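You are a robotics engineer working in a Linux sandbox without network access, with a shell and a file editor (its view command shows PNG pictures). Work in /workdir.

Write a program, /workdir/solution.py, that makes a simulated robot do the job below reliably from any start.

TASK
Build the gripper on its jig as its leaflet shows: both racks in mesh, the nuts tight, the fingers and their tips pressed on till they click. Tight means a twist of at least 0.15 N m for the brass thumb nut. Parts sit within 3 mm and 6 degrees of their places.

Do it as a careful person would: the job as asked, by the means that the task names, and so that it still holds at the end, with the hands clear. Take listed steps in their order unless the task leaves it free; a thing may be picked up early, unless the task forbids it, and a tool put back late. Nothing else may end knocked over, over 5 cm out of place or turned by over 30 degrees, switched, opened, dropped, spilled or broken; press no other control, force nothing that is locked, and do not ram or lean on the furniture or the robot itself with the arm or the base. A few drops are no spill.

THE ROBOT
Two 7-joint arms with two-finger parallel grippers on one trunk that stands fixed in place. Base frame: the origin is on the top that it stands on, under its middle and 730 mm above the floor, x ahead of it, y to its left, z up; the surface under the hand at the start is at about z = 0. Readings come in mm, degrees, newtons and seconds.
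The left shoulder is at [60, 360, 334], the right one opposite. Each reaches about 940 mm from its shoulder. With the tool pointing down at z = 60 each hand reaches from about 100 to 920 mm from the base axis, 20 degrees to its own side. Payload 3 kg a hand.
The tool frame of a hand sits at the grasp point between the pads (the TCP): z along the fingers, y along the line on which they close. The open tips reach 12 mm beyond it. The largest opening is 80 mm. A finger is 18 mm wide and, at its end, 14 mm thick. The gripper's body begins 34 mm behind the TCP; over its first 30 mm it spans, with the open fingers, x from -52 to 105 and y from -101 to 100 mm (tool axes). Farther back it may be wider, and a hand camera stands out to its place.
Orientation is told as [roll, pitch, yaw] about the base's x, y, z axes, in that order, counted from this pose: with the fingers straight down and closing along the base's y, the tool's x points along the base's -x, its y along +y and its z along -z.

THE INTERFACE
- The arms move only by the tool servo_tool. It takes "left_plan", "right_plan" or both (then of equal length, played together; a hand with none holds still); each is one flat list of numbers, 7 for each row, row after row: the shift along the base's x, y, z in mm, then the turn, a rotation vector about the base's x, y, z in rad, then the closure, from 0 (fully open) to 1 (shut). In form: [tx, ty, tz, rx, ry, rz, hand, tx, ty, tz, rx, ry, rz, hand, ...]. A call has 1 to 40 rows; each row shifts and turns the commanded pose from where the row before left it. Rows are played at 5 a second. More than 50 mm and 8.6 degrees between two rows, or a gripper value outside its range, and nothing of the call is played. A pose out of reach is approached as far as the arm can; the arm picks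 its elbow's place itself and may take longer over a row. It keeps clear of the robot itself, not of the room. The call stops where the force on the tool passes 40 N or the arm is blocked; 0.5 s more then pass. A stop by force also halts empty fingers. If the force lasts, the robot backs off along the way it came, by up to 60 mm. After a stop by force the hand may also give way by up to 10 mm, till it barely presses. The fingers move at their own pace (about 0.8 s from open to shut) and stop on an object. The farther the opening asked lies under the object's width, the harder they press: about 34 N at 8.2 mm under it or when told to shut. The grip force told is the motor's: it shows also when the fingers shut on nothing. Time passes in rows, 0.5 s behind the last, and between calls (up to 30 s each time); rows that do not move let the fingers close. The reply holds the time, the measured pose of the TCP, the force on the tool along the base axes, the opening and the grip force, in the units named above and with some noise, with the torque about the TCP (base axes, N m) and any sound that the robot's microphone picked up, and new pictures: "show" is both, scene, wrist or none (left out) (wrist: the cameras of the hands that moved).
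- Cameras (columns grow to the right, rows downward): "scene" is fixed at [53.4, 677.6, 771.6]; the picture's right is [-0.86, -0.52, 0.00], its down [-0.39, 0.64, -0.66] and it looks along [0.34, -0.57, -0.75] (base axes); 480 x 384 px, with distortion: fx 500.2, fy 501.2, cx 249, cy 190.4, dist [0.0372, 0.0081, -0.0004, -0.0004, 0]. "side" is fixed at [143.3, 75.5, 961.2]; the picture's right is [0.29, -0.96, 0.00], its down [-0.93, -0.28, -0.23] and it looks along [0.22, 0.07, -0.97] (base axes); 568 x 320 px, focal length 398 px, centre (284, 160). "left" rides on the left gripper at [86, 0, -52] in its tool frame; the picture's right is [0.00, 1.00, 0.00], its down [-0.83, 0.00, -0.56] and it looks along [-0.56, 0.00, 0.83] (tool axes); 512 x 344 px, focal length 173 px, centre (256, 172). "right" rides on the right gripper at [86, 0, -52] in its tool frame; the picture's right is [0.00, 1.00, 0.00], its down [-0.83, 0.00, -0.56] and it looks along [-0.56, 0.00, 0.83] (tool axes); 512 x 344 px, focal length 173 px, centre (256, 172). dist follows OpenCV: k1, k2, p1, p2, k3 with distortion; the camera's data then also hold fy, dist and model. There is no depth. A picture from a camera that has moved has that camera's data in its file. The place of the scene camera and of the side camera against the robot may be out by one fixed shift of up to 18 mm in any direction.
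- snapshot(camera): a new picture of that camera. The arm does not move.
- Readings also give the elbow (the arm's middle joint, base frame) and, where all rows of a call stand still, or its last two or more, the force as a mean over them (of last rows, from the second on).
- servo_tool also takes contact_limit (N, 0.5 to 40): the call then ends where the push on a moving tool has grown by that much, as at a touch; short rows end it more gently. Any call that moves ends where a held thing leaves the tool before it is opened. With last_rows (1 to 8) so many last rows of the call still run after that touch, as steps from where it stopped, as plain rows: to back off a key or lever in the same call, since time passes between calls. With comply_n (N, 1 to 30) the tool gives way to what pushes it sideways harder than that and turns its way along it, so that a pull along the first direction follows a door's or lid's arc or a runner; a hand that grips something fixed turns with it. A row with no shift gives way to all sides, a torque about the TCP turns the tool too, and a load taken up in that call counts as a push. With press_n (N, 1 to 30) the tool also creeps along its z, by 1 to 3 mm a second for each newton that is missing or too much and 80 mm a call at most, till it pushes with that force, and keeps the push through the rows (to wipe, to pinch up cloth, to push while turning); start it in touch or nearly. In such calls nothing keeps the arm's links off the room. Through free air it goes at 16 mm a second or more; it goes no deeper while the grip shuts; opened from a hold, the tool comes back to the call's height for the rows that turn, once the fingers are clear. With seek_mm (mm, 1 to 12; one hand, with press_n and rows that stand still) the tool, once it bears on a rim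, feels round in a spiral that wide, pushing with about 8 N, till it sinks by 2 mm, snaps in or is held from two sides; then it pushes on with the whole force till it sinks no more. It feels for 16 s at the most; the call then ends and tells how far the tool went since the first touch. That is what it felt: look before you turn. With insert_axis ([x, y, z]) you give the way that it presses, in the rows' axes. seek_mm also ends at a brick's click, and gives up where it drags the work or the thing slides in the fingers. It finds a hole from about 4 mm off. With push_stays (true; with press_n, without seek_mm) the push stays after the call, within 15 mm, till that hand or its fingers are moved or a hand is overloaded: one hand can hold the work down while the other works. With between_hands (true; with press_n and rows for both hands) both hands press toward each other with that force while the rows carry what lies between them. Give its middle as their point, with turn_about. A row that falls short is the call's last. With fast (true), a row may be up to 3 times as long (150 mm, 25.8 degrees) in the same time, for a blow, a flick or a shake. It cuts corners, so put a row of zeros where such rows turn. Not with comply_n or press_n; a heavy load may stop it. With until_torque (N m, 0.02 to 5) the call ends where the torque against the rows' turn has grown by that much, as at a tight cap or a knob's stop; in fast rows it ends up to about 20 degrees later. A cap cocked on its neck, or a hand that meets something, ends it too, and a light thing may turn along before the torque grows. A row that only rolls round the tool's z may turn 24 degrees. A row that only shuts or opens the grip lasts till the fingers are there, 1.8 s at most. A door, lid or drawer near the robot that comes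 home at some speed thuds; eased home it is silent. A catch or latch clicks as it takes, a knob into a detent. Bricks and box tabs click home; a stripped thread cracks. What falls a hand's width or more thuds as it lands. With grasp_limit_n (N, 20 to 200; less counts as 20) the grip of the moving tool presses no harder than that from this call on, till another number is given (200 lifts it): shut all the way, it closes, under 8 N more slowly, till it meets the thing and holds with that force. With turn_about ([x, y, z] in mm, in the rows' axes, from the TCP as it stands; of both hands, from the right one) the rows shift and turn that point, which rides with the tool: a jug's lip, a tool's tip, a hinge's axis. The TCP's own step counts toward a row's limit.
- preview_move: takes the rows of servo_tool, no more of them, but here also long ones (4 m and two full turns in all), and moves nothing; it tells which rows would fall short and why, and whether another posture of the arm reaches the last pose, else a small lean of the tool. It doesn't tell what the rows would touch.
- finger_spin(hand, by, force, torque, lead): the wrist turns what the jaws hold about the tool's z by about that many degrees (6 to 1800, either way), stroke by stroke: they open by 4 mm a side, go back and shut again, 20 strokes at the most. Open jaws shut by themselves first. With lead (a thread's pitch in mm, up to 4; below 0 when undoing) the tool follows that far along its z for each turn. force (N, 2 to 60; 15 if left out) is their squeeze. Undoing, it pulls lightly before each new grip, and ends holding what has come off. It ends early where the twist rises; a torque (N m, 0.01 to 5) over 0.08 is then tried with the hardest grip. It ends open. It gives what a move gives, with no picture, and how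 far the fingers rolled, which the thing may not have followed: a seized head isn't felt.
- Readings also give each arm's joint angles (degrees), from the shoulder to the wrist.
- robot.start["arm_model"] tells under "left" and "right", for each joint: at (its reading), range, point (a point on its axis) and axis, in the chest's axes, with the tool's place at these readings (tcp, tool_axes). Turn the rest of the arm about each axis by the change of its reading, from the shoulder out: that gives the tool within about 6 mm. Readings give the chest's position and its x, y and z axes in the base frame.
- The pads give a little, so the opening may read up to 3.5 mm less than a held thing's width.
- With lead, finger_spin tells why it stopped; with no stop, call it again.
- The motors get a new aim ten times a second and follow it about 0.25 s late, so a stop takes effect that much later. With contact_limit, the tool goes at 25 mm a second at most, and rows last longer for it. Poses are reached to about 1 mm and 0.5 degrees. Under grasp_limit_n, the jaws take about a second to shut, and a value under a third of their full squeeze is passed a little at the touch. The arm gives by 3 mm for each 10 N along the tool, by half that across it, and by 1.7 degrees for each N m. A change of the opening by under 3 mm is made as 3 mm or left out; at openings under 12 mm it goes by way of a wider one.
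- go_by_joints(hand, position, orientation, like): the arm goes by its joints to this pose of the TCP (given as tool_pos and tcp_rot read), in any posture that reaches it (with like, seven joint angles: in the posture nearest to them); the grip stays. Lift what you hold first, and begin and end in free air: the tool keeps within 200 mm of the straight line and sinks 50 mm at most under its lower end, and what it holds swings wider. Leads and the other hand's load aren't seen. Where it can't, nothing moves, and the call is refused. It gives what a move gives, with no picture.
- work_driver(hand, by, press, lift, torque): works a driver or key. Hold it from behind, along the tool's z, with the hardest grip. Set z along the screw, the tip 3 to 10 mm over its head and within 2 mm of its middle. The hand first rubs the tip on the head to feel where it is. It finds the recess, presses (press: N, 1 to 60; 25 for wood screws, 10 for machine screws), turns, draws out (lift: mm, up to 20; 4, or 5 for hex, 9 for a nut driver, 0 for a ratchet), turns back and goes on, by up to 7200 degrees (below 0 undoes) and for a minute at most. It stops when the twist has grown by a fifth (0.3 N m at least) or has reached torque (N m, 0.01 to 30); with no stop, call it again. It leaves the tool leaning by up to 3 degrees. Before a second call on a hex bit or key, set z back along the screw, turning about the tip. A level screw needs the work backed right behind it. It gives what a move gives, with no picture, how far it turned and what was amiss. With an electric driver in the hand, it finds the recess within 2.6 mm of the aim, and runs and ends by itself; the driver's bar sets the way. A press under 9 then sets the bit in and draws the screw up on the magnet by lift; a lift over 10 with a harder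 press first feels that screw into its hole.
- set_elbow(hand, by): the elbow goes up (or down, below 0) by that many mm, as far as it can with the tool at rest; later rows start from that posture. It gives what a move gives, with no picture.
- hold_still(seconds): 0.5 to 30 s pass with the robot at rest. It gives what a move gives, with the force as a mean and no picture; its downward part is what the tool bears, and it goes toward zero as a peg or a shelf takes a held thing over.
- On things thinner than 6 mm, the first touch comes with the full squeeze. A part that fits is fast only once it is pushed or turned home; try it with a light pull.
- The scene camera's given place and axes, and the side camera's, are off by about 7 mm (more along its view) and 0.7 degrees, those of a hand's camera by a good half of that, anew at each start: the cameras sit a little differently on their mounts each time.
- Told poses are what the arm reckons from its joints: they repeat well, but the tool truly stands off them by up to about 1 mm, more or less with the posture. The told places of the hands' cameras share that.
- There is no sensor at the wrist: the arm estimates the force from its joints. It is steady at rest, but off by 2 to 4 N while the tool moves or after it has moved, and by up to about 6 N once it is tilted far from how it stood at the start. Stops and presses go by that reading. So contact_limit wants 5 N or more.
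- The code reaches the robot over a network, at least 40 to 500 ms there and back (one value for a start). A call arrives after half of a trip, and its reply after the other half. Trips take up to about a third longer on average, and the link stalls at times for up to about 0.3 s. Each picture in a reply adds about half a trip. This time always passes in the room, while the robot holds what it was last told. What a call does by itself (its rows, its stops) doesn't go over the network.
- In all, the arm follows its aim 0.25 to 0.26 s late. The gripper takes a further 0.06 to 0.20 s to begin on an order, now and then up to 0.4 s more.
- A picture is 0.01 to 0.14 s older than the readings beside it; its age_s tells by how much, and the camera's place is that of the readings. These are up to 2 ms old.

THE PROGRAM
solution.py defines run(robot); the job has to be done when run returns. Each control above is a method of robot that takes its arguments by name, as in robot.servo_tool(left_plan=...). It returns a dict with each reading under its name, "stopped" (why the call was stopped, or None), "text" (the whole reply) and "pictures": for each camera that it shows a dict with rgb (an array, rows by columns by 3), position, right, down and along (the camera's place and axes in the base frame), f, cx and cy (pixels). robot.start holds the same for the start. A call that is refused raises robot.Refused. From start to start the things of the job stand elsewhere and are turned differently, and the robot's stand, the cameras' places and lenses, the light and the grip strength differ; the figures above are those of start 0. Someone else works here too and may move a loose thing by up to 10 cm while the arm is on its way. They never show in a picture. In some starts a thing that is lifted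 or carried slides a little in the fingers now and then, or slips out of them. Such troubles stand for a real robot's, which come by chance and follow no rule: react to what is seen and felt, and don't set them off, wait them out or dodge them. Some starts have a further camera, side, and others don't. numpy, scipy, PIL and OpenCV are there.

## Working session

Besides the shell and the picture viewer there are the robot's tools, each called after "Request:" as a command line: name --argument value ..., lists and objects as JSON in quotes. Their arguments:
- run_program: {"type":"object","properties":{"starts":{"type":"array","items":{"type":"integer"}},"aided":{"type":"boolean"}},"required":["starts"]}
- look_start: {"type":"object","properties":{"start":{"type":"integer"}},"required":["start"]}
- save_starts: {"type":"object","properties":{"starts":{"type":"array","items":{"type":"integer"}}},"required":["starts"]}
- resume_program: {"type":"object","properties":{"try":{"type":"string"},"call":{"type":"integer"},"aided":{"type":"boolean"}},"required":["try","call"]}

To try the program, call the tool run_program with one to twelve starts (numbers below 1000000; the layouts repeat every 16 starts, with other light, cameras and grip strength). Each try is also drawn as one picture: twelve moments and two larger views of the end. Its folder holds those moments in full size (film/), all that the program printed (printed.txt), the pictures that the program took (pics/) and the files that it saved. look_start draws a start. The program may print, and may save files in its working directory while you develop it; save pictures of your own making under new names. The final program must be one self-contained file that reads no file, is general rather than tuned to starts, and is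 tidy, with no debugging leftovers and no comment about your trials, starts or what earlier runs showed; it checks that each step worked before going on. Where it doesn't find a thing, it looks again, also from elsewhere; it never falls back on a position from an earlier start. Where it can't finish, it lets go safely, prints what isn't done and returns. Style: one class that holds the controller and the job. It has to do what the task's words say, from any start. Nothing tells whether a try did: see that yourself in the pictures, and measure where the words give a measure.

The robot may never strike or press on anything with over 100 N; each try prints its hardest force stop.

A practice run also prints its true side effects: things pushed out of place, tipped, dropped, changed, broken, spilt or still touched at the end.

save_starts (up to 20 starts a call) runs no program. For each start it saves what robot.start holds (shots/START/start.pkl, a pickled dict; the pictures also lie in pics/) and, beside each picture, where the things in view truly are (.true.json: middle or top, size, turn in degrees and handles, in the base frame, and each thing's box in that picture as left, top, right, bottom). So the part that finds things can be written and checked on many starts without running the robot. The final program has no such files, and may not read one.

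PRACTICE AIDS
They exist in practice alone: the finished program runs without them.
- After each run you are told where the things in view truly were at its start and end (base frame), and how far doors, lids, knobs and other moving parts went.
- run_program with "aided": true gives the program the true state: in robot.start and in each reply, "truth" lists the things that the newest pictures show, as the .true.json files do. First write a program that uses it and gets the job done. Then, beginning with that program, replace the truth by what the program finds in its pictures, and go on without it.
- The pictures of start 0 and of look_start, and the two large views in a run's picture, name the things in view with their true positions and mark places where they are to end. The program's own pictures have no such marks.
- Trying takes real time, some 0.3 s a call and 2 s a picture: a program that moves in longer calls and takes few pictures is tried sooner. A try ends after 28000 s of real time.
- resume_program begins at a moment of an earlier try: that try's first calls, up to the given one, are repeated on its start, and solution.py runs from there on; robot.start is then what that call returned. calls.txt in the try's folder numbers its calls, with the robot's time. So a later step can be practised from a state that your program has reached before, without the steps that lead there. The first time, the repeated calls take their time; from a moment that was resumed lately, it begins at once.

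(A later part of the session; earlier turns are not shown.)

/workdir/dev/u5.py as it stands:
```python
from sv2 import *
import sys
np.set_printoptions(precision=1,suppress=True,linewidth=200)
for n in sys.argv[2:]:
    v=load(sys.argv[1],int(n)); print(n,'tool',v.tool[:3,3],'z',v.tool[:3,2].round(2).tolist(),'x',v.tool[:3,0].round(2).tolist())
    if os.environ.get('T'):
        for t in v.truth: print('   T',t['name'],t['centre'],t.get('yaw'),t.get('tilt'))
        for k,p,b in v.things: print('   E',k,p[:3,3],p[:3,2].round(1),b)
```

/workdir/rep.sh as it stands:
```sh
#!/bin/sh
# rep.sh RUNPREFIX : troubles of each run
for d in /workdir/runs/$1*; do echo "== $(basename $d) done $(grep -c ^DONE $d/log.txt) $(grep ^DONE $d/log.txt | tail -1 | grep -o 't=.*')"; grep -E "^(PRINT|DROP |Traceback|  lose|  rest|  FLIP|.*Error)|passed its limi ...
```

```bash
cd /workdir/dev; sed -n 215,262p f_job.py; cat c_vision.py; cat d_arm.py
```

```text
        downs = unit(np.array([held.down, -view.tool[2, :3]]) * [1, 0, 1])
        slides = [shift(*far * down) for down in downs[downs @ ray < 0.9] for far in range(4, 22)]
        slide = max(slides, key=lambda p: agreement([edge_equations(group, p, riding, 1.5)]), default=np.eye(4))
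        (change, agreed), (slide, better) = (fit_pose(group, p, [riding], pull, (3, 2, 1.5, 1.5), sway=0.02)
                                             for p in (np.eye(4), slide))
        slid = better > max(agreed + 0.08, 0.35)
        held.pose = (slide if slid else change) @ held.pose
        firm = better > 0.6 and apply(held.pose, held.part.body.hull)[:, 2].min() < (3 if held.part.kind.press else 8)
        if not firm if slid else agreed < 0.3:
            raise Trouble('the %s has slid in the fingers' % held.part.kind.name)

    def release(self):
        """Lets go of the held part where it is, and lifts the hand off it."""
        held, self.held = self.held, None
        held.part.pose = self.tool() @ held.pose
        self.set_opening(held.width + RELEASE)
        self.move(raised(self.aim, 30), 10)

    def set_down(self, spots=()):
        """Sets the held part down on the bench, at one of the spots if the arm gets there."""
        part, grip, source, rough = self.held.part, inverse(self.held.pose), self.held.source, self.held.rough
        for place in chain(spots, self.places_for_held()):
            tool = eased(part.kind, place[None], grip[None])[0, 0]
            if self.travel(raised(tool, 22), [tool, raised(tool, 70)]):
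                if self.lower(16, 2.5) or self.lower(10, 1.2, 5):
                    self.move(raised(self.aim, 0.5))
                self.release()
                foot = part.body.hull[apply(part.pose, part.body.hull)[:, 2].argmin()]
                part.pose = shift(*(apply(part.pose, foot) - apply(place, foot))[:2], 0) @ place
                part.studied &= source[2, :3] @ place[2, :3] > 0.99
                if rough:
                    self.lose(part, part.pose[:3, 3])
                return
        raise Trouble('no place to set the %s down' % part.kind.name)

    def move_aside(self, part):
        """Takes a part to a spot where it is out of the way, and within reach to the end. Tells whether it did."""
        self.study(part)
        taking, relief = self.takes(part, make_relief(self.heights(part))), make_relief(self.finished(self.heights(part)))
        for plan in chain(self.detours(part, taking, np.zeros_like(part.demerits), relief), self.rough_plans(part)):
            if self.take(part, plan):
                self.set_down(plan.spots)
                return True
        return False

    def from_jig(self, part):
        return np.linalg.norm(part.pose[:2, 3] - self.built['jig'].pose[:2, 3])



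# ---------------------------------------------------------------- pictures

def told_place(picture):
    u, _, vt = np.linalg.svd(np.array([picture['right'], picture['down'], picture['along']], float).T)
    return pose(picture['position'], u @ vt)


def make_view(picture, mount, tool, opening):
    """A hand camera's picture, with the hand's own fingers as things that hide the rest."""
    told, rgb = told_place(picture), np.asarray(picture['rgb'])
    hiders = [(JAW, tool @ turn(EZ, a) @ shift(0, opening / 2, 0)) for a in (0, 180)] + [(PALM, tool)]
    return SimpleNamespace(told=told, camera=told @ mount, tool=tool, f=float(picture['f']), rgb=rgb, hiders=hiders,
                           centre=np.array([picture['cx'], picture['cy']]) - 0.5,
                           image=cv2.GaussianBlur(np.sqrt(rgb.astype(np.float32) + 4), (0, 0), 0.5))


def project(view, points):
    local = apply(inverse(view.camera), points)
    return local[..., :2] / np.maximum(local[..., 2:], 1e-3) * view.f + view.centre


def in_picture(view, pixels, border=4):
    size = np.array(view.rgb.shape[1::-1]) - 1
    return np.all((pixels > border) & (pixels < size - border), axis=-1)


def unhidden(view, points, hiders):
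    eye = view.camera[:3, 3]
    seen = np.ones(len(points), bool)
    for b, p in hiders:
        rays = points - eye
        to_middle = apply(p, b.middle) - eye
        near = seen & (np.linalg.norm(np.cross(unit(rays), to_middle), axis=1) < b.radius)
        if near.any():
            hit = first_hit(b, apply(inverse(p), eye), rays[near] @ p[:3, :3])
            seen[near] = hit > 1 - 0.7 / np.linalg.norm(rays[near], axis=1)
    return seen


def visible_edges(b, p, view, hiders):
    """Points on the body's edges that the view shows: in space, in the picture, and the edge's normal there."""
    points, tangents = outline_of_rounds(b, apply(inverse(p), view.camera[:3, 3]))
    points, tangents = apply(p, np.r_[b.points, points]), np.r_[b.tangents, tangents] @ p[:3, :3].T
    pixels = project(view, points)
    keep = in_picture(view, pixels) & (np.abs(np.sum(unit(points - view.camera[:3, 3]) * tangents, axis=1)) < 0.96)
    keep[keep] = unhidden(view, points[keep], [*view.hiders, *hiders])
    along = unit(project(view, points[keep] + 0.5 * tangents[keep]) - pixels[keep])
    return points[keep], pixels[keep], along[:, ::-1] * [-1, 1]


def sample(image, pixels, method=cv2.INTER_LINEAR):
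    pixels = np.asarray(pixels, np.float32)
    return cv2.remap(image, pixels[..., 0], pixels[..., 1], method, borderMode=cv2.BORDER_REPLICATE)


def find_edges(view, pixels, normals, window):
    """For each pixel, how far along its normal the likeliest edge lies, and how clear that edge is (0 to 1)."""
    steps = np.arange(-window - 1, window + 1.01, 0.5)
    line = pixels[:, None] + steps[:, None] * normals[:, None]
    side = 0.8 * normals[:, None, ::-1] * [1, -1]
    left, middle, right = (sample(view.image, line + k * side, cv2.INTER_CUBIC) for k in (-1, 0, 1))
    profile = (left + middle + right) / 3
    slope = np.linalg.norm(profile[:, 2:] - profile[:, :-2], axis=2)
    askew = np.linalg.norm(left - right, axis=2)[:, 2:-2] / 1.6
    before, here, after = slope[:, :-2], slope[:, 1:-1], slope[:, 2:]
    clarity = np.clip((here - 1.2 * askew - 0.12) / 0.6, 0, 1) * (here >= after) * (here > before)
    merit = clarity * np.minimum(here, 3) ** 0.3 * np.exp(-0.5 * (steps[2:-2] / (0.6 * window)) ** 2)
    at = np.arange(len(pixels)), merit.argmax(1)
    bend = np.minimum(before[at] - 2 * here[at] + after[at], -1e-6)
    return steps[2:-2][at[1]] + np.clip(0.25 * (before[at] - after[at]) / bend, -0.25, 0.25), clarity[at]


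def edge_equations(group, p, view, window, hiders=()):
    """Rows that tie a step of a group's pose, and one of the camera's mount, to the offsets of the edges found."""
    bodies = [(b, p @ offset) for b, offset in group]
    points, pixels, normals = map(np.concatenate, zip(*(visible_edges(*one, view, [*bodies, *hiders]) for one in bodies)))
    if not len(points):
        return np.zeros((0, 12)), np.zeros(0), np.zeros(0)
    local = apply(inverse(view.camera), points)
    inner = np.c_[normals, -np.sum(normals * local[:, :2], axis=1) / local[:, 2]] * view.f / local[:, 2:]
    outer = inner @ view.camera[:3, :3].T
    rows = np.c_[outer, np.cross(points - p[:3, 3], outer), -inner, -np.cross(local, inner)]
    return (rows, *find_edges(view, pixels, normals, window))


def robust_step(equations, pull, offset, window, sway=0.35):
    """Least squares over views that each may stand `sway` mm off, with a prior `pull` towards `offset`."""
    step, slack = np.zeros(len(pull)), [np.zeros(3)] * len(equations)
    for _ in range(5):
        normal, side, parts = pull.copy(), pull @ offset, []
        for (rows, offsets, clarity), s in zip(equations, slack):
            rows, moves = rows[:, :len(pull)], rows[:, :3]
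            weight = 2 * clarity / (1 + ((offsets - rows @ step - moves @ s) / (0.27 * window)) ** 2)
            own = np.linalg.inv(moves.T @ (moves * weight[:, None]) + np.eye(3) / sway ** 2)
            shared, own_side = rows.T @ (moves * weight[:, None]), moves.T @ (weight * offsets)
            normal += rows.T @ (rows * weight[:, None]) - shared @ own @ shared.T
            side += rows.T @ (weight * offsets) - shared @ own @ own_side
            parts.append((own, shared, own_side))
        step = np.linalg.solve(normal, side)
        slack = [own @ (own_side - shared.T @ step) for own, shared, own_side in parts]
    return step


def agreement(equations, within=0.9):
    """The share of a body's visible edges that the pictures bear out."""
    found = np.concatenate([np.minimum(2 * clarity, 1) * (np.abs(offsets) < within) for _, offsets, clarity in equations])
    return found.sum() / (len(found) + 6)


def stiffness(spread, axes=np.eye(3)):
    """A prior for a pose step from its spreads along and about the given axes (mm, degrees)."""
    frame = np.kron(np.eye(2), axes)
    return frame @ np.diag(np.r_[spread[:3], np.radians(spread[3:])] ** -2.0) @ frame.T


def fit_pose(group, start, views, pull, windows=(4, 3, 2, 1.5, 1.5), hiders=(), sway=0.3):
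    """The pose near `start` at which the edges of a group of bodies lie on those of the pictures, and their agreement."""
    p = start
    for window in windows:
        equations = [edge_equations(group, p, view, window, hiders) for view in views]
        p = nudged(p, robust_step(equations, pull, difference(p, start), window, sway))
    return p, agreement([edge_equations(group, p, view, 1.5, hiders) for view in views])


def fit_mount(group, start, views, mount):
    """Fits a group's pose and the way the camera sits on the hand together. Returns both, and their agreement."""
    p, pull = start, block_diag(stiffness([8, 8, 1.5, 0.3, 0.3, 4]), stiffness([3, 3, 7, 0.4, 0.4, 0.4]))
    for window in (8, 6, 4, 3, 2, 1.5, 1.5, 1.5):
        for view in views:
            view.camera = view.told @ mount
        equations = [edge_equations(group, p, view, window) for view in views]
        step = robust_step(equations, pull, np.r_[difference(p, start), difference(mount, np.eye(4))], window)
        p, mount = nudged(p, step[:6]), mount @ nudged(np.eye(4), step[6:])
    return p, mount, agreement(equations)


# ---------------------------------------------------------------- the arm

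def make_arm(model, chest):
    axes = np.array(model['axis'], float)
    limits = np.radians(model['range'])
    return SimpleNamespace(at=np.radians(model['at']), low=limits[:, 0], high=limits[:, 1], axes=unit(axes),
                           points=np.array(model['point']) + chest,
                           tool=pose(np.array(model['tcp']) + chest, np.array(model['tool_axes']).T))


def forward(arm, joints):
    """For rows of joint angles: a point on each joint's axis, the axes, and the tool's pose."""
    chain = np.tile(np.eye(4), (len(joints), 1, 1))
    points, axes = np.zeros((2, len(joints), 7, 3))
    for i, (point, axis) in enumerate(zip(arm.points, arm.axes)):
        points[:, i], axes[:, i] = chain[:, :3, :3] @ point + chain[:, :3, 3], chain[:, :3, :3] @ axis
        angle = (joints[:, i] - arm.at[i])[:, None, None]
        cross = np.cross(np.eye(3), axis)
        link = np.tile(np.eye(4), (len(joints), 1, 1))
        link[:, :3, :3] += np.sin(angle) * cross + (1 - np.cos(angle)) * (cross @ cross)
        link[:, :3, 3] = point - link[:, :3, :3] @ point
        chain = chain @ link
    return points, axes, chain @ arm.tool


def solve(arm, goals, joints, rounds=25):
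    """Joint angles near the given ones that reach the goals, and whether they do."""
    joints, margin = np.array(joints, float), np.radians(4)
    for _ in range(rounds + 1):
        points, axes, tools = forward(arm, joints)
        twist = Rotation.from_matrix(goals[:, :3, :3] @ tools[:, :3, :3].transpose(0, 2, 1)).as_rotvec()
        error = np.c_[(goals[:, :3, 3] - tools[:, :3, 3]) / 300, twist]
        size = np.linalg.norm(error, axis=1, keepdims=True)
        if size.max() < 1e-3:
            break
        jacobian = np.concatenate([np.cross(axes, tools[:, None, :3, 3] - points) / 300, axes], axis=2)
        solver = jacobian @ np.linalg.inv(jacobian.transpose(0, 2, 1) @ jacobian + 2e-3 * np.eye(6))
        relax = -0.15 * joints * [0, 0, 1, 0, 0.3, 0, 0] * np.minimum(size * 10, 1)
        error = error * np.minimum(1, 0.5 / (size + 1e-9)) - np.einsum('nij,ni->nj', jacobian, relax)
        joints = np.clip(joints + relax + np.einsum('nij,nj->ni', solver, error), arm.low + margin, arm.high - margin)
    return joints, size[:, 0] < 0.01


def postures(arm, goals):
    """The plain elbow-up posture for each goal, and whether it reaches it."""
    wrist = goals[:, :3, 3] - 200 * goals[:, :3, 2] - arm.points[0]
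    joints = np.tile(np.radians([0, 15, 0, 120, 0, 45, 0]), (len(goals), 1))
    bearing, (x, y, z) = np.arctan2(wrist[:, 1], wrist[:, 0]), goals[:, :3, 2].T
    ahead, aside = x * np.cos(bearing) + y * np.sin(bearing), y * np.cos(bearing) - x * np.sin(bearing)
    joints[:, [0, 4]] = np.c_[bearing, np.arctan2(aside, np.maximum(-0.7 * (ahead + z), 0.15))] * np.sign(arm.axes[0, 2])
    _, axes, tools = forward(arm, joints)
    twist = Rotation.from_matrix(goals[:, :3, :3] @ tools[:, :3, :3].transpose(0, 2, 1)).as_quat()
    middle = (arm.low[6] + arm.high[6]) / 2
    spin = 2 * np.arctan2(np.sum(twist[:, :3] * axes[:, 6], axis=1), twist[:, 3])
    joints[:, 6] = np.clip((spin - middle + np.pi) % (2 * np.pi) - np.pi + middle, arm.low[6], arm.high[6])
    return solve(arm, goals, joints, 40)


def line(a, b, step=40.0, degrees=8.0):
    """Evenly spaced poses from a (left out) to b."""
    change = difference(a, b)
    count = int(max(np.linalg.norm(change[:3]) / step, np.degrees(np.linalg.norm(change[3:])) / degrees) - 1e-6) + 1
    return [nudged(a, change * (i + 1) / count) for i in range(count)]


def raised(p, height):
    return shift(0, 0, height) @ p


def plan_rows(start, path, closure):
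    return [float(x) for a, b in zip([start] + path, path) for x in (*difference(a, b), closure)]


def box_surface(low, high, spacing):
    """Points all over the faces of a box."""
    axes = [np.linspace(a, b, int((b - a) / spacing + 0.999) + 1) for a, b in zip(low, high)]
    points = np.stack(np.meshgrid(*axes), axis=-1).reshape(-1, 3)
    return points[(np.isclose(points, low) | np.isclose(points, high)).any(1)]


@lru_cache(maxsize=None)
def hand_points(*openings):
    """Points on the two fingers at each of the openings and on the rest of the hand, in tool axes."""
    finger = np.concatenate([box_surface(*corners, 5) + [0, opening / 2, 0] for corners in FINGER_BOXES for opening in openings])
    return np.concatenate([finger, finger * [1, -1, 1]] + [box_surface(*corners, 5 if i == 0 else 8) for i, corners in enumerate(HAND_BOXES)])


# ---------------------------------------------------------------- the bench as a map of heights

def draw(heights, b, p, margin=0.0):
    """Raises the map to the top of the body, grown by the margin."""
    for planes, corners in b.pieces:
        corners = apply(p, corners)[:, :2]
        (i0, j0), (i1, j1) = (np.clip((end - MAP_CORNER) // CELL + more, 0, heights.shape).astype(int)
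                              for end, more in ((corners.min(0) - 2 * margin, 0), (corners.max(0) + 2 * margin, 1)))
        normals = planes[:, :3] @ p[:3, :3].T
        normals[np.abs(normals[:, 2]) < 1e-6, 2] = 1e-6
        spots = MAP_CORNER + CELL * (np.moveaxis(np.mgrid[i0:i1, j0:j1], 0, -1) + 0.5)
        level = (margin - planes[:, 3] + normals @ p[:3, 3] - spots @ normals[:, :2].T) / normals[:, 2]
        top, bottom = level[..., normals[:, 2] > 0].min(-1), level[..., normals[:, 2] < 0].max(-1)
        heights[i0:i1, j0:j1] = np.maximum(heights[i0:i1, j0:j1], np.where(top >= bottom, top, 0))


def rolled(heights):
    """How high the middle of a ball as thick as the wrist has to keep over the map."""
    across = np.hypot(*np.mgrid[-7:8, -7:8]) * 5 * CELL
    ball = np.sqrt(np.maximum(WRIST_RADIUS ** 2 - across ** 2, 0))
    coarse = grey_dilation(widened(heights, 8)[2::5, 2::5], footprint=across < WRIST_RADIUS, structure=ball)
    return np.kron(coarse, np.ones((5, 5), np.float32))


@lru_cache(maxsize=None)
def trunk_maps():
    heights = np.zeros(MAP_SIZE, np.float32)
    draw(heights, TRUNK, np.eye(4), 3)
    return heights, rolled(heights)


def make_relief(heights):
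    """The map with the robot's trunk, as it is and widened, and for the wrist without the trunk, which the arm avoids."""
    bare = np.maximum(heights, trunk_maps()[0])
    return SimpleNamespace(bare=bare, tight=widened(bare, 4), wide=widened(bare, 10), wrist=rolled(heights))


def headroom(heights, points):
    cells = np.clip((points[..., :2] - MAP_CORNER) * (1 / CELL), 0, np.array(heights.shape) - 1).astype(np.int32)
    return points[..., 2] - heights[cells[..., 0], cells[..., 1]]


def clearance(heights, tools, points):
    """For each tool pose, how high the points that ride with it keep over the map."""
    return np.concatenate([headroom(heights, points @ some[:, :3, :3].transpose(0, 2, 1) + some[:, None, :3, 3]).min(1)
                           for some in np.array_split(tools, len(tools) // 200 + 1)])


def wrist_clearance(heights, arm, joints):
    """For each posture, how high wrist and forearm keep over the map. A nearly straight wrist may swing far round the tool."""
    points, axes, tools = forward(arm, joints)
    axes *= np.sign(arm.axes[0, 2])
    tip, along, middle, aside = tools[:, :3, 3], tools[:, :3, 2], points[:, 5], 75 * axes[:, 5]
    balls = [tip - depth * along for depth in (150, 215)] + [middle, middle + aside]
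    balls += [middle - back * axes[:, 4] + share * aside for back, share in ((70, 0.9), (140, 0.6), (210, 0.2), (290, 0))]
    swing = along * np.radians(110) * ramp(np.degrees(np.abs(joints[:, 5:6])), 45, 10)
    balls += [tip + Rotation.from_rotvec(share * swing).apply(middle - tip) for share in (-1, -0.5, 0.5, 1)]
    return headroom(heights, np.stack(balls, axis=1)).min(1)


def strain(joints):
    """How awkward each posture is: 0 when easy, 1 or more when the arm may not get there."""
    _, shoulder, swing, elbow, _, wrist, spin = np.degrees(joints).T
    return np.max([0 * elbow, (elbow - 150) / 19, (55 - elbow) / 30, (20 - wrist) / 42, (wrist - 120) / 50,
                   (np.abs(spin + 45) - 130) / 27, (np.abs(swing) - 30) / 50, (shoulder - 75) / 20], axis=0)


def upper_hull(values):
    """The lowest row of values, bent only downward, that lies nowhere under the given ones."""
    count = len(values)
    corners = np.r_[np.c_[np.arange(count), values], [[0, values.min() - 1], [count - 1, values.min() - 1]]]
    kept = np.union1d(ConvexHull(corners).vertices, [0, count - 1])
    kept = kept[kept < count]
    return np.interp(np.arange(count), kept, values[kept])


def lowest(poses, points):
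    """For each pose, the height of the lowest of the points that ride with it."""
    return (poses[..., 2, :3] @ points[ConvexHull(points).vertices].T).min(-1) + poses[..., 2, 3]


def crowding(relief, tools, opening, floor):
    """For each tool pose: 0 with plenty of room round the hand, more with little, inf if it would touch anything."""
    points, result = hand_points(opening), np.full(len(tools), np.inf)
    some = np.flatnonzero((tools[:, 2, 2] < -0.15) & (np.abs(tools[:, 2, 1]) < 0.3))
    some = some[lowest(tools[some], points) > floor + SKIM]
    for heights, sparse in ((relief.bare, points[::23]), (relief.bare, points[points[:, 2] > -45]), (relief.tight, points[points[:, 2] < -40])):
        some = some[clearance(heights, tools[some], sparse) > 0.3]
    result[some] = sum(0.7 * (clearance(heights, tools[some], points[::3]) < 0.3) for heights in (relief.tight, relief.wide))
    return result


def awkwardness(arm, relief, tools, lift):
    """For each tool pose: how hard the arm finds it, there and `lift` mm higher; inf if it can't get there."""
    if not len(tools):
        return np.zeros(0)
    joints, reached = postures(arm, tools)
    above, also = solve(arm, raised(tools, lift), joints, 8)
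    worst, room = np.maximum(strain(joints), strain(above)), wrist_clearance(relief.wrist, arm, joints)
    costs = 1.5 * worst ** 2 + ramp(room, 25, 0) + 1.2 * (wrist_clearance(trunk_maps()[1], arm, joints) < 0)
    return np.where(reached & also & (worst < 1) & (room > 0), costs, np.inf)


def lean_of(tools):
    return np.degrees(np.arccos(np.clip(-tools[..., 2, 2], -1, 1)))
```

```bash
cd /workdir; N=14 W=150 ./rep.sh 038
```

```text
== 038_start68 done 13 t=2157.0 cpu=196
 take True 0 ROUGH lean 0.0 w 9.9 spot [] #265
 lose rack [306. -94. 0.] from jig [ -42. -170.]
 rest rack [307. -94. 1.] [ 0. -0. 1.] est-true [0.5 1. 0.7] yaw 119.9/120.0 tilt 0.0/0 v62
 the nut wasn't gripped well. v82 0.46
 lose nut [ 206. -161. -0.] from jig [-141. -237.]
 a nut is not where it was. v83 0.01
 rest nut [ 169. -102. 0.] [-0. 0. 1.] est-true [0.9 0.5 0.3] yaw 9.0/157.0 tilt 0.0/0 v91
 lose nut [ 169. -102. 0.] from jig [-178. -177.]
 the nut can't be taken as it seems to lie. v91 0.53
 rest nut [ 169. -101. 0.] [0. 0. 1.] est-true [0.9 0.6 0.4] yaw 3.0/157.0 tilt 0.0/0 v99
 lose finger [295. -93. 89.] from jig [ -52. -169.]
 the finger slipped out of the fingers. v116 0.71
 rest finger [ 301. -155. 12.] [-1. 0. -0.2] est-true [-1.6 1.4 -0.5] yaw -28.9/151.0 tilt 101.9/103 v124
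 lose finger [384. 236. 0.] from jig [ 37. 160.]
== 038_start72 done 13 t=1590.0 cpu=155
 #1087 z 164.9 F [0.4, 0.0, 3.9] w 80.0 | stopped in row 7: the force on the tool passed its limit at 59 N (the readings are from after the stop)
 the arm was stopped on its way. v131 0.71
PRINT The gripper is built. v137 0.53
== 038_start73 done 13 t=2079.7 cpu=120
 lose finger [333. 143. -0.] from jig [ -64. -182.]
 a finger is not where it was. v91 0.11
 rest finger [349. 133. 11.] [ 1. 0. -0.] est-true [ 0. -0.1 1.4] yaw -25.5/154.0 tilt 90.6/91 v99
 lose finger [286. 383. 14.] from jig [-111. 58.]
 the finger can't be taken as it seems to lie. v99 0.18
 rest finger [286. 384. 13.] [-1. 0. -0.2] est-true [0.1 0.1 0.4] yaw -107.7/73.0 tilt 101.9/103 v103
 the tip lies otherwise than thought. v123 0.85
PRINT The gripper is built. v148 0.76
== 038_start74 done 13 t=2260.5 cpu=129
 lose motor [332. 285. 59.] from jig [-65. 160.]
 the motor slipped out of the fingers. v23 0.81
 rest motor [333. 295. 13.] [-1. 0.2 0. ] est-true [ 0.1 0.6 -0.2] yaw 155.1/156.0 tilt 90.0/90 v31
 lose motor [310. 5. 0.] from jig [ -87. -121.]
 a motor is not where it was. v34 0.17
 rest motor [308. 8. -0.] [ 0. -0. 1.] est-true [-0.1 1.2 -0.6] yaw 6.0/158.0 tilt 0.0/0 v42
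 lose cover [390. 59. 148.] from jig [ -7. -67.]
 the cover slipped out of the fingers. v86 0.87
 rest cover [392. 8. 5.] [ 0.1 -0. 1. ] est-true [-0.7 0.9 0.3] yaw 106.9/-73.0 tilt 4.2/4 v94
 lose finger [376. 24. 129.] from jig [ -21. -101.]
 the finger slipped out of the fingers. v123 0.88
 rest finger [355. -57. 10.] [ 1. -0. -0.] est-true [-0.5 0.3 0.4] yaw -73.1/107.0 tilt 90.6/91 v131
PRINT The gripper is built. v185 0.57
== 038_start75 done 13 t=1817.9 cpu=174
 #679 z 96.3 F [0.1, 0.5, 0.4] w 28.3 | right hand out of reach, approached as far as the arm can: row 13 (row 13: the arm would meet the robot's body
 lose finger [212. 156. 0.] from jig [-134. 81.]
 a finger is not where it was. v84 0.16
 rest tumbled finger [310. 133. 41.] [-0.2 0.9 -0.3] 0.36
 rest on assembly, missing ['finger'] v93
 take True 0 ROUGH lean 15.0 w 32.2 spot [] #830
 lose finger [210. 25. 12.] from jig [-136. -49.]
 rest finger [196. 15. 11.] [-1. 0. -0.2] est-true [-0.9 -1. -1.1] yaw 131.2/-49.0 tilt 101.9/103 v111
 rest finger [206. 145. -1.] [-0. -0. 1.] est-true [-1. -0.5 -0.8] yaw -118.3/63.0 tilt 0.0/0 v114
 the fingers met something over the finger. v116 0.8
 lose finger [195. 15. 12.] from jig [-151. -60.]
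 the finger can't be taken as it seems to lie. v116 0.8
 rest finger [196. 15. 11.] [-1. 0. -0.2] est-true [-1. -1. -1.1] yaw 131.1/-49.0 tilt 101.9/103 v124
 the fingers met something over the finger. v126 0.79
== 038_start76 done 13 t=1708.7 cpu=109
 lose housing [412. 265. 97.] from jig [ 64. 190.]
 the housing slipped out of the fingers. v27 0.85
 rest housing [417. 332. 0.] [-0. -0. 1.] est-true [ 0.8 0. -0.5] yaw 133.4/-46.0 tilt 0.0/0 v35
 lose finger [317. 315. 0.] from jig [-30. 240.]
 a finger is not where it was. v94 0.2
 rest finger [305. 308. 10.] [ 1. 0. -0.] est-true [ 0.6 -0.1 0.3] yaw -146.8/33.0 tilt 90.6/91 v102
 #905 z 40.3 F [-1.9, -2.3, 2.0] w 31.5 | right hand out of reach, approached as far as the arm can: row 2 (row 2: the arm would meet the robot's body
 #906 z 41.5 F [-2.1, -2.0, 1.8] w 31.5 | right hand out of reach, approached as far as the arm can: row 1 (row 1: the arm would meet the robot's body
 #907 z 41.3 F [-2.0, -1.9, 1.8] w 31.5 | right hand out of reach, approached as far as the arm can: row 1 (row 1: the arm would meet the robot's body
 #908 z 41.4 F [-2.0, -1.9, 1.6] w 31.5 | right hand out of reach, approached as far as the arm can: row 1 (row 1: the arm would meet the robot's body
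 #913 z 16.9 F [-2.7, -0.3, 4.4] w 20.5 | stopped in row 5: the force on the tool passed its limit at 46 N (the readings are from after the stop)
 the arm was stopped on its way. v124 0.81
 the tip has slid in the fingers. v129 0.44
PRINT The gripper is built. v149 0.64
== 038_start77 done 13 t=3028.5 cpu=390
 #139 z 80.9 F [1.3, -3.2, 1.2] w 56.0 | right hand out of reach, approached as far as the arm can: row 33 (row 33: the arm would meet the other arm; 
 FLIPPED [25.6, 84.2, 73.5, 84.5, -90.4, 72.7, -103.7]
 lose pinion [192. 235. -0.] from jig [-204. 10.]
 a pinion is not where it was. v45 0.36
 rest pinion [149. 168. -1.] [ 0. -0. 1.] est-true [-1.3 0.7 -1.3] yaw 21.0/129.0 tilt 0.0/0 v51
 lose pinion [149. 168. -1.] from jig [-248. -57.]
 the pinion can't be taken as it seems to lie. v51 0.45
 rest pinion [149. 168. -1.] [0. 0. 1.] est-true [-1.3 0.6 -1.2] yaw 24.0/129.0 tilt 0.0/0 v56
 #1343 z 154.3 F [3.9, 2.5, 0.1] w 80.0 | stopped in row 9: the force on the tool passed its limit at 48 N (the readings are from after the stop)
 the arm was stopped on its way. v119 0.9
 lose tip [393. 113. 239.] from jig [ -4. -112.]
 the tip slipped out of the fingers. v141 0.77
 rest tumbled tip [393. 183. 130.] [-0.1 -0.1 1. ] 0.46
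 rest on assembly, missing ['tip'] v150
== 038_start78 done 13 t=1517.1 cpu=91
 lose tip [382. 257. 100.] from jig [-15. 132.]
 the tip slipped out of the fingers. v115 0.83
 rest tip [305. 197. -0.] [0. 0. 1.] est-true [-0.2 -0. -0.1] yaw 16.8/18.0 tilt 0.0/0 v123
PRINT The gripper is built. v137 0.47
== 038_start79 done 0 
 lose motor [405. 167. 152.] from jig [ 9. -8.]
 the motor slipped out of the fingers. v21 0.7
 rest tumbled motor [395. 269. 20.] [0.4 0.9 0.1] 0.08
 rest on assembly, missing ['motor'] v30
 rest tumbled motor [398. 266. 20.] [0.1 1. 0.1] 0.15
 rest on assembly, missing ['motor'] v43
 no motor was found. v51 0.32
 rest tumbled motor [397. 265. 20.] [-1. -0.1 0.1] 0.15
 rest on assembly, missing ['motor'] v56
 no motor was found. v64 0.27
 rest tumbled motor [399. 264. 18.] [-1. -0.2 0.2] 0.15
 rest on assembly, missing ['motor'] v69
 no motor was found. v77 0.27
 rest tumbled motor [453. 268. 23.] [-1. 0.1 -0.1] 0.13
== 038_start80 done 7 t=566.9 cpu=38
 the fingers met something over the nut. v78 0.41
 #421 z 111.2 F [-1.8, -2.2, 0.3] w 18.5 | stopped in row 5: the force on the tool passed its limit at 40 N (the readings are from after the stop)
 the arm was stopped on its way. v80 0.79
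 lose nut [363. 175. 141.] from jig [-34. -1.]
 rest tumbled nut [363. 176. 85.] [0. 0. 1.] 0.9
 rest on assembly, missing [] v89
 lose nut [364. 177. 123.] from jig [-33. 1.]
 the nut slipped out of the fingers. v91 0.81
 rest tumbled nut [363. 176. 85.] [-0. 0. 1.] 0.87
 rest on assembly, missing [] v100
 lose nut [362. 174. 138.] from jig [-35. -2.]
 the nut slipped out of the fingers. v102 0.84
 rest tumbled nut [364. 176. 85.] [ 0. -0. 1.] 0.87
 rest on assembly, missing [] v111
```

```bash
cd /workdir; grep -n -B14 -A4 "passed its limit" runs/038_start72/log.txt | cut -c1-200; grep -n -B14 -A4 "passed its limit" runs/038_start77/log.txt | cut -c1-200; sed -n 1080,1090p runs/038_start72/calls.txt | cut -c1-300; cd dev; python u5.py 038_start72 130 131 132;  python u5.py 038_start77 118 119 120
```

```text
327-  assembly [-0.3  0.3  0.9  0.1 -0.5  0. ] seat [-0.2 -0.1  0.2  0.   0.7 -0.1] 0.42
328-    sink (22, 3) False at [ 0.2 -0.7 22.8 -0.   0.1  0.3]
329-  held v126 [-0.1  0.1 -0.1 -0.   0.   0. ] 0.49 0.36 est-true [-0.3  0.4 -0.5] yaw -89.9/90.0 tilt 2.8/3
330-  assembly [-0.3  0.2  0.7  0.1 -0.4  0. ] seat [-0.   0.1 -0.  -0.  -0.3 -0. ] 0.65
331-    sink (14, 1.2) False at [ 0.1  0.7 14.3  0.2 -0.1 -0.2]
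332-    sink (3, 2.5) True at [-0.   1.2  7.5  0.1 -0.  -0.1]
333-   #1055 28 z 141.4 F [3.2, -1.3, 26.2] w 24.5 | heard: snap
334-    push (28,) at [ 0.1  2.8  1.7  0.1 -0.8 -0.2]
335-  assembly [-0.4  0.4  0.8  0.1 -0.2  0.1] seat [0.2 0.4 0.1 0.2 0.9 0.1] 0.54
336-  assembly [-0.4  0.3  0.4  0.2 -0.2  0.1] seat [ 0.  -0.2  0.1 -0.1 -0.1  0. ] 0.53
337-  assembly [-0.2  0.2  0.5  0.1 -0.4  0. ] seat [ 0.3  0.   0.2  0.2 -0.4  0.2] 0.58
338-  assembly [-0.1 -0.   0.5 -0.  -0.4  0. ] seat [ 0.2 -0.2  0.3  0.1  0.1 -0.1] 0.6
339-  confirm True v130 [ 0.3  0.4  2.4  0.3 -0.9 -0.3] 0.71 est-true [-0.1  0.9  0.3] yaw 89.8/90.0 tilt 2.2/2
340-DONE second tip #1068 t=1590.0 cpu=155
341:   #1087 z 164.9 F [0.4, 0.0, 3.9] w 80.0 | stopped in row 7: the force on the tool passed its limit at 59 N (the readings are from after the stop)
342-PRINT Trying again: the arm was stopped on its way. v131 agreed 0.71
343-centre False v133 #1105 [(array([ 1.8, -0.7,  0.2, -3.4,  0.4, -0.1]), 'est-true [0.7 1.5 0.3] yaw 89.6/90.0 tilt 3.9/3'), (array([-1.5,  0.5,  0.1, -3.9,  0.1,  0.3]), 'est-true [ 1.5  1.6 -0.1] 
344-centre False v135 #1121 [(array([ 0.3, -0.6,  0.2, -3.1,  0.3, -0.2]), 'est-true [ 0.7 -0.1  0.1] yaw 89.6/90.0 tilt 3.6/4'), (array([-1.6,  0.5,  0.2, -4.3,  0.2,  0.3]), 'est-true [ 1.5  2.6 -0.
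345-centre True v137 #1129 [(array([ 0.3, -0.5,  0.3, -3.1,  0.2, -0.2]), 'est-true [ 0.6 -0.   0.1] yaw 89.6/90.0 tilt 3.6/4'), (array([-0.2,  0.5,  0.1, -4.1,  0. ,  0.3]), 'est-true [ 1.5  1.4 -0.4
674-  held v118 [-0.3  0.1 -0.2  0.2 -0.1 -0.1] 0.78 0.55 est-true [ 0.2 -0.3 -0.8] yaw 90.6/-89.0 tilt 2.0/2
675-  assembly [ 0.7 -0.3  0.9  0.1 -0.4  0.1] seat [ 0.   0.1  0.   0.  -0.2  0. ] 0.55
676-    sink (10, 1.2) False at [-0.1  0.2  9.2 -0.2 -0.1 -0. ]
677-    sink (3, 2.5) False at [ 0.1  0.7  3.6 -0.2 -0.1 -0. ]
678-    sink (-3.5, 1.2) True at [ 0.5  0.4  2.3 -0.2 -0.1 -0. ]
679-   #1332 28 z 127.6 F [0.4, -4.7, 27.4] w 18.0 | heard: snap
680-    push (28,) at [ 2.1 -1.9  0.2  0.1 -0.7  0. ]
681-  assembly [ 0.8 -0.6  0.7  0.1 -0.3  0.2] seat [ 0.2  2.2 -0.  -0.2  1.3  0.3] 0.9
682-  confirm True v119 [-0.2  0.  -0.1 -0.5  0.4  0.2] 0.9 est-true [ 0.8  1.7 -2.7] yaw 90.6/-90.0 tilt 0.4/0
683-DONE second finger #1335 t=1607.0 cpu=280
684-   #1337 preview right hand would fall short: row 7, 8, 9 (row 7: the arm would meet the other arm; short by 28.0 mm and 9.0 de
685-   #1338 preview right hand would fall short: row 7, 8, 9 (row 7: the arm would meet the other arm; short by 29.0 mm and 9.0 de
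686-   #1339 preview right hand would fall short: row 7, 8, 9 (row 7: the arm would meet the other arm; short by 25.0 mm and 4.0 de
687-   #1340 preview right hand would fall short: row 7, 8, 9 (row 7: the arm would meet the other arm; short by 25.0 mm and 2.0 de
688:   #1343 z 154.3 F [3.9, 2.5, 0.1] w 80.0 | stopped in row 9: the force on the tool passed its limit at 48 N (the readings are from after the stop)
689-PRINT Trying again: the arm was stopped on its way. v119 agreed 0.9
690-   #1346 preview right hand would fall short: row 7, 9 (row 7: the arm would meet the other arm; short by 23.0 mm and 4.0 degre
691-   #1347 preview right hand would fall short: row 7, 9 (row 7: the arm would meet the other arm; short by 23.0 mm and 4.0 degre
692-   #1348 preview right hand would fall short: row 7, 8, 9 (row 7: the arm would meet the other arm; short by 20.0 mm and 1.0 de
1080 1599.6 s preview_move
1081 1599.7 s preview_move
1082 1599.8 s preview_move
1083 1600.3 s preview_move
1084 1603.7 s servo_tool
1085 1603.8 s snapshot
1086 1604.1 s preview_move
1087 1606.0 s servo_tool
1088 1607.6 s servo_tool
1089 1607.7 s preview_move
1090 1608.1 s preview_move
130 tool [426.1 173.1 193. ] z [0.01, -0.01, -1.0] x [-0.34, 0.94, -0.01]
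131 tool [436.2 125.7 204.3] z [0.01, -0.0, -1.0] x [-1.0, -0.0, -0.01]
132 tool [439.5 125.2 211.8] z [-0.0, -0.0, -1.0] x [-1.0, -0.0, 0.0]
118 tool [395.8 265.7 145.8] z [0.03, 0.01, -1.0] x [0.01, -1.0, -0.01]
119 tool [395.7 266.3 141.8] z [0.03, 0.0, -1.0] x [0.0, -1.0, -0.0]
120 tool [242.3 166.8  84.5] z [0.0, -0.0, -1.0] x [0.5, 0.87, 0.0]
```

```bash
cd /workdir/dev; cat b_parts.py
```

```text
# ---------------------------------------------------------------- the robot's and the bench's shapes (mm)

SIDES = {'left': 1, 'right': -1}
DOWN = pose(rotation=np.diag([-1.0, 1, -1]))
FINGER_BOXES = [((-9, 0, -6), (9, 14.5, 12)), ((-10.5, 4, -16), (10.5, 21, -6)), ((-10.5, 4, -36), (10.5, 27, -16))]
HAND_BOXES = [((-27, -103, -50), (27, 103, -32.5)), ((-53, -103, -128), (35, 103, -43)),
              ((69, -18, -85), (101, 18, -49)), ((35, -12, -128), (106, 12, -58))]
WRIST_RADIUS, SKIM = 62, 1.4
JAW = body([box(-10, 10, -0.5, 16, -7, 13),
            prism(rectangle(-11.5, 11.5, 10, 30), -24, -6, rectangle(-10.5, 10.5, 5, 18)),
            box(-11.5, 11.5, 4, 30, -40, -22)], 50)
PALM = body([box(-30, 30, -110, 110, -90, -32)], 200)
FOOT = np.array([(-90, -70), (60, -97), (110, -55), (132, 0), (110, 55), (60, 97), (-90, 70)])
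TRUNK = body([rod(10, 0, 52, 0, 62), box(-110, 74, -29, 29, 85, 130), rod(5, 0, 24, 130, 700)]
             + [solid for y in (-360, 360) for solid in (rod(60, y, 72, 0, 400), prism(FOOT + [0, y], 0, 25))], 500)
LEAFLET = body([prism(rectangle(0, 193, -210, 210), 0, 262, rectangle(183, 193, -210, 210))], 12)
NEIGHBOUR = body([box(-500, 500, -900, -440, 0, 110), box(150, 500, -900, -430, 0, 265)], 2000)
BLOCK_HEIGHT = 12
BLOCK = body([box(-49.5, 49.5, -12, 12, -BLOCK_HEIGHT, 0)], 12)
CELL, MAP_CORNER, MAP_SIZE = 2.0, np.array([-200.0, -800]), (560, 880)

JIG = body([box(-70, 70, -55, 55, 0, 7.8), rod(0, 0, 44.3, 7.8, 26), rod(0, 0, 13.05, 20, 26, cut=True)]
           + [rod(0, y, 2.85, 26, 90.5) for y in (-33, 33)]
           + [rod(x, y, 4, 7.8, 8.2) for x in (-59.5, 59.5) for y in (-44.5, 44.5)], 3)


# ---------------------------------------------------------------- the parts, each with its origin at its foot

PITCH = 2 * np.pi
BOTH = (-1, 1)
MOTOR = body([rod(0, 0, 12, 0, 24.8), rod(0, 0, 12.45, 24.8, 39.3), rod(0, 0, 3, 39.3, 62.5)])
HOUSING = body([box(-23.3, 23.3, -40.2, 40.2, 0, 35), rod(0, 0, 13.2, 0, 35, cut=True)]
               + [rod(0, 33 * s, 3.43, 0, 35, cut=True) for s in BOTH], 2.5)
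GUIDE = body([box(-57.9, 57.9, -23.5, 23.5, 0, 4), box(-9, 9, -40.5, 40.5, 0, 4), rod(0, 0, 3.5, 0, 4, cut=True)]
             + [solid for s in BOTH for solid in (box(-57.9, 57.9, *sorted((19.7 * s, 23.5 * s)), 4, 13.4),
                                                  box(*sorted((15 * s, 57.9 * s)), -7.6, 7.6, 4, 13.4),
                                                  rod(0, 33 * s, 7.75, 4, 14), rod(0, 33 * s, 3.46, 0, 14, cut=True))], 3)
PINION = body([edgeless(rod(0, 0, 10.5, 0, 9.3)), rod(0, 0, 7.05, 9, 23.6), rod(0, 0, 3.2, 9, 23.6, cut=True)], 1.6)
RACK = body([box(-28.3, 28.3, -5.5, 1.35, 0, 9.5), box(-26.4, -14.3, -5.45, 2.7, 9.5, 30.4),
             prism(rectangle(-26.4, -14.3, -5.45, 2.7), 30.4, 31.7, rectangle(-25.2, -15.5, -4.25, 1.5))]
            + [prism(np.array([(-2.2, 1.35), (-0.8, 5.5), (0.8, 5.5), (2.2, 1.35)]) + [i * PITCH, 0], 4, 5.7) for i in range(-3, 5)])
COVER = body([box(-57.9, 57.9, -23.45, 23.45, 0, 6), box(-9, 9, -40.8, 40.8, 0, 6), rod(0, 0, 7.7, 0, 6, cut=True)]
             + [solid for s in BOTH for solid in (box(*sorted((4.4 * s, 52.75 * s)), *sorted((10.5 * s, 19.5 * s)), 0, 6, True),
                                                  rod(0, 33 * s, 3.25, 0, 6, cut=True))], 3)
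NUT = body([rod(0, 0, 7, 0, 3.3), rod(0, 0, 9.85, 3.3, 15.9), rod(0, 0, 3.25, 0, 15.9, cut=True)], 1.6)
FINGER = body([box(-9, 9, -24.8, 7.4, 0, 15.9), box(-8.55, -0.55, -24, -5.9, 15.9, 61.3), box(-6.3, 6.3, -4.3, 4.3, 0, 13, True),
               edgeless(prism(rectangle(-1, 8.5, -18, -12), 15.9, 39.5, rectangle(-1, -0.55, -18, -12)))])
TIP = body([box(-6.7, 6.7, -12.1, 12.1, 0.2, 21.7), box(-4.35, 4.35, -9.35, 9.35, 0, 17, True)], 1.6)
```

```bash
cd /workdir/dev; cat t6.py lab.py | head -70; ls ../runs/038_start72 | grep -v view_; ls ../runs/038_start72/film; T=1 python u5.py 038_start72 131 132
```

```text
from lab import *
import json
exec(open('/workdir/dev/e_motion.py').read()+open('/workdir/dev/f_job.py').read())
def fake(k):
    run=SURV[k]; n=int(run.split('start')[1])%16
    st=pickle.load(open(f'/workdir/shots/{n}/start.pkl','rb')); B=GripperBuilder(SimpleNamespace(start=st,Refused=Trouble))
    vs=LV(run+'/survey',pickle.load(open('mounts.pkl','rb'))[run]); B.find_jig(vs); V=B.bench_volume(vs); B.find_parts(V,vs); B.map_bench(V,vs); return B,vs
def simulate(B):
    def take(part,plan):
        g=part.kind.grips.tools[plan.grip]; B.hand=list(SIDES)[plan.hand]; B.cur=part,g
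        print(f' {part.kind.name[:4]} {B.hand[0]}{lean_of(part.pose@plan.twin@g):.0f}',end=''); return True
    def set_down(spots):
        part,g=B.cur; part.pose=spots[0]; print(f'>{lean_of(spots[0]@g):.0f}@{spots[0][0,3]:.0f},{spots[0][1,3]:.0f}({len(spots)})',end='')
    def fit(name,seat,offset,twins):
        if not len(twins): return False
        part,g=B.cur; part.pose=seat.pose@offset; B.built[name]=B.loose.pop([x is part for x in B.loose].index(True)); print(f'>{lean_of(g):.0f};',end=''); return True
    B.take,B.set_down,B.fit=take,set_down,fit; B.study=lambda p:0; B.back_out=B.find_again=lambda:0
    B.persist(B.make_room,6); print(' |',end='')
    for step in B.steps:
        if not B.persist(lambda:B.work_on(*step),4): print('FAIL',step[0],[p.pose[:2,3].round() for p in B.loose if p.kind is step[1] and p.pose is not None]); break
if __name__=='__main__':
  ims=[]
  for k in map(int,sys.argv[1:]):
    t=time.time(); B,vs=fake(k); print(SURV[k],'missing',[p.kind.name for p in B.loose if p.pose is None],round(time.time()-t,1))
    ims.append(np.ascontiguousarray(cv2.applyColorMap(np.uint8(np.minimum(B.heights()*2.5+30*~B.mat,255)),cv2.COLORMAP_TURBO)[480:50:-1,780:200:-1]))
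    simulate(B); print(f' ({time.time()-t:.0f}s)',flush=True)
  cv2.imwrite('../v/a.png',grid(ims,2))
import sys,glob,pickle,time,os; sys.path.insert(0,'/workdir/dev')
from mont import grid
for _f in ('a_geom.py','b_parts.py','c_vision.py','c_search.py','d_arm.py','d_kinds.py'): exec(open('/workdir/dev/'+_f).read())
np.set_printoptions(precision=2,suppress=True,linewidth=200)
def LV(pat,mount=np.eye(4)):
    out=[]
    for f in sorted(glob.glob(f'/workdir/runs/{pat}*.pkl')):
        p=pickle.load(open(f,'rb')); v=make_view(p,mount,p['tool'],p['opening']); v.name=f; v.truth=p.get('truth'); out.append(v)
    return out
BOD={'gear motor':(MOTOR,(0,0,31.5)),'motor housing':(HOUSING,(0,0,17.5)),'rack guide':(GUIDE,(0,0,7)),'brass pinion':(PINION,(0,0,12)),'slotted cover':(COVER,(0,0,3)),'toothed rack':(RACK,(0,0,16)),'brass thumb nut':(NUT,(0,0,8)),'gripper finger':(FINGER,(0,-8.8,31)),'rubber fingertip':(TIP,(0,0,11))}
def tpose(t):
    b,c=BOD[t['name']]; R=turn(EZ,t['yaw'])
    if t['name']=='brass pinion': R=R@turn(EZ,18)
    return pose(t['centre'])@R@turn(EY,t['tilt'])@shift(*-np.array(c))
def truths(vs):
    T={}
    for v in vs:
        for t in v.truth or []:
            if t['name'] in BOD: T[(t['name'],round(t['centre'][0]/9),round(t['centre'][1]/9))]=t
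    return list(T.values())
def overlay(v,items,c,half,out=400,gam=.6):
    u=project(v,np.array(c,float)); z=apply(inverse(v.camera),c)[2]; s=out/2/(half*v.f/z)
    im=cv2.warpAffine(np.ascontiguousarray(v.rgb[...,::-1]),np.array([[s,0,out/2-s*u[0]],[0,s,out/2-s*u[1]]]),(out,out),flags=cv2.INTER_CUBIC); im=(255*(im/255.)**gam).astype(np.uint8)
    for i,(b,p) in enumerate(items):
        for q in (visible_edges(b,p,v,items)[1]-u)*s+out/2: cv2.circle(im,(int(q[0]*16),int(q[1]*16)),12,[(255,0,255),(0,255,255),(255,255,0)][i%3],-1,cv2.LINE_AA,4)
    return im
SURV=sorted(os.path.basename(d) for d in glob.glob('/workdir/runs/01[123]_*'))
calls.txt
film
film.png
log.txt
pics
printed.txt
solution.py
00_0s.png
01_53s.png
02_103s.png
03_174s.png
04_243s.png
05_390s.png
06_569s.png
07_824s.png
08_964s.png
09_1190s.png
10_1390s.png
11_1679s.png
131 tool [436.2 125.7 204.3] z [0.01, -0.0, -1.0] x [-1.0, -0.0, -0.01]
   T gear motor [397.0, 126.0, 52.0] 81.0 0
   T motor housing [396.0, 126.0, 44.0] 90.0 0
   T rack guide [396.0, 125.0, 68.0] -90.0 0
   T brass pinion [397.0, 126.0, 77.0] 60.0 0
   T slotted cover [396.0, 125.0, 78.0] 90.0 0
   T toothed rack [409.0, 111.0, 81.0] 90.0 4
   T toothed rack [383.0, 141.0, 81.0] -90.0 4
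   T brass thumb nut [364.0, 125.0, 89.0] 170.0 0
   T gripper finger [393.0, 162.0, 115.0] -89.0 4
   T rubber fingertip [392.0, 96.0, 141.0] -91.0 4
   T brass thumb nut [430.0, 125.0, 89.0] -51.0 0
   T gripper finger [399.0, 91.0, 115.0] 89.0 4
   T rubber fingertip [401.0, 157.0, 141.0] 90.0 2
   T gripper leaflet [638.0, 139.0, 133.0] -91.0 0
   T turntable base [407.0, -545.0, 48.0] -90.0 0
   T black knurled nut [257.0, -595.0, 8.0] -90.0 0
   E jig [397.1 125.3   0. ] [-0.  0.  1.] True
   E motor [397.  125.7  20. ] [-0.  0.  1.] True
   E housing [396.4 125.   26.1] [-0.  0.  1.] True
   E guide [396.7 125.4  61.2] [-0.  0.  1.] True
   E pinion [396.9 125.6  65. ] [-0.  0.  1.] True
   E rack [410.4 111.8  65.8] [-0.1 -0.   1. ] True
   E rack [383.4 142.3  65.5] [ 0.1 -0.   1. ] True
   E cover [396.6 125.8  75.2] [-0.  0.  1.] True
   E nut [364.2 125.7  80.7] [-0.  0.  1.] True
   E nut [430.4 125.3  81.3] [-0.  0.  1.] True
   E finger [410.5  91.4  84.5] [-0.1 -0.   1. ] True
   E finger [383.  162.5  84.4] [ 0.1 -0.   1. ] True
   E tip [392.8  96.  127.8] [-0.1 -0.   1. ] True
   E tip [400.5 158.  130.3] [ 0. -0.  1.] True
132 tool [439.5 125.2 211.8] z [-0.0, -0.0, -1.0] x [-1.0, -0.0, 0.0]
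   T gear motor [397.0, 126.0, 52.0] 81.0 0
   T motor housing [396.0, 126.0, 44.0] 90.0 0
   T rack guide [396.0, 125.0, 68.0] -90.0 0
   T brass pinion [397.0, 126.0, 77.0] 60.0 0
   T slotted cover [396.0, 125.0, 78.0] 90.0 0
   T toothed rack [409.0, 111.0, 81.0] 90.0 4
   T toothed rack [383.0, 141.0, 81.0] -90.0 4
   T brass thumb nut [364.0, 125.0, 89.0] 170.0 0
   T gripper finger [393.0, 162.0, 115.0] -89.0 4
   T rubber fingertip [392.0, 96.0, 141.0] -91.0 4
   T brass thumb nut [430.0, 125.0, 89.0] -51.0 0
   T gripper finger [399.0, 91.0, 115.0] 89.0 4
   T rubber fingertip [401.0, 157.0, 141.0] 90.0 2
   T gripper leaflet [638.0, 139.0, 133.0] -91.0 0
   T turntable base [407.0, -545.0, 48.0] -90.0 0
   T black knurled nut [257.0, -595.0, 8.0] -90.0 0
   E jig [397.1 125.3   0. ] [-0.  0.  1.] True
   E motor [397.  125.7  20. ] [-0.  0.  1.] True
   E housing [396.4 125.   26.1] [-0.  0.  1.] True
   E guide [396.7 125.4  61.2] [-0.  0.  1.] True
   E pinion [396.9 125.6  65. ] [-0.  0.  1.] True
   E rack [410.4 111.8  65.8] [-0.1 -0.   1. ] True
   E rack [383.4 142.3  65.5] [ 0.1 -0.   1. ] True
   E cover [396.6 125.8  75.2] [-0.  0.  1.] True
   E nut [364.2 125.7  80.7] [-0.  0.  1.] True
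   E nut [430.4 125.3  81.3] [-0.  0.  1.] True
   E finger [410.5  91.4  84.5] [-0.1 -0.   1. ] True
   E finger [383.  162.5  84.4] [ 0.1 -0.   1. ] True
   E tip [392.8  96.  127.8] [-0.1 -0.   1. ] True
   E tip [400.5 158.  130.3] [ 0. -0.  1.] True
```

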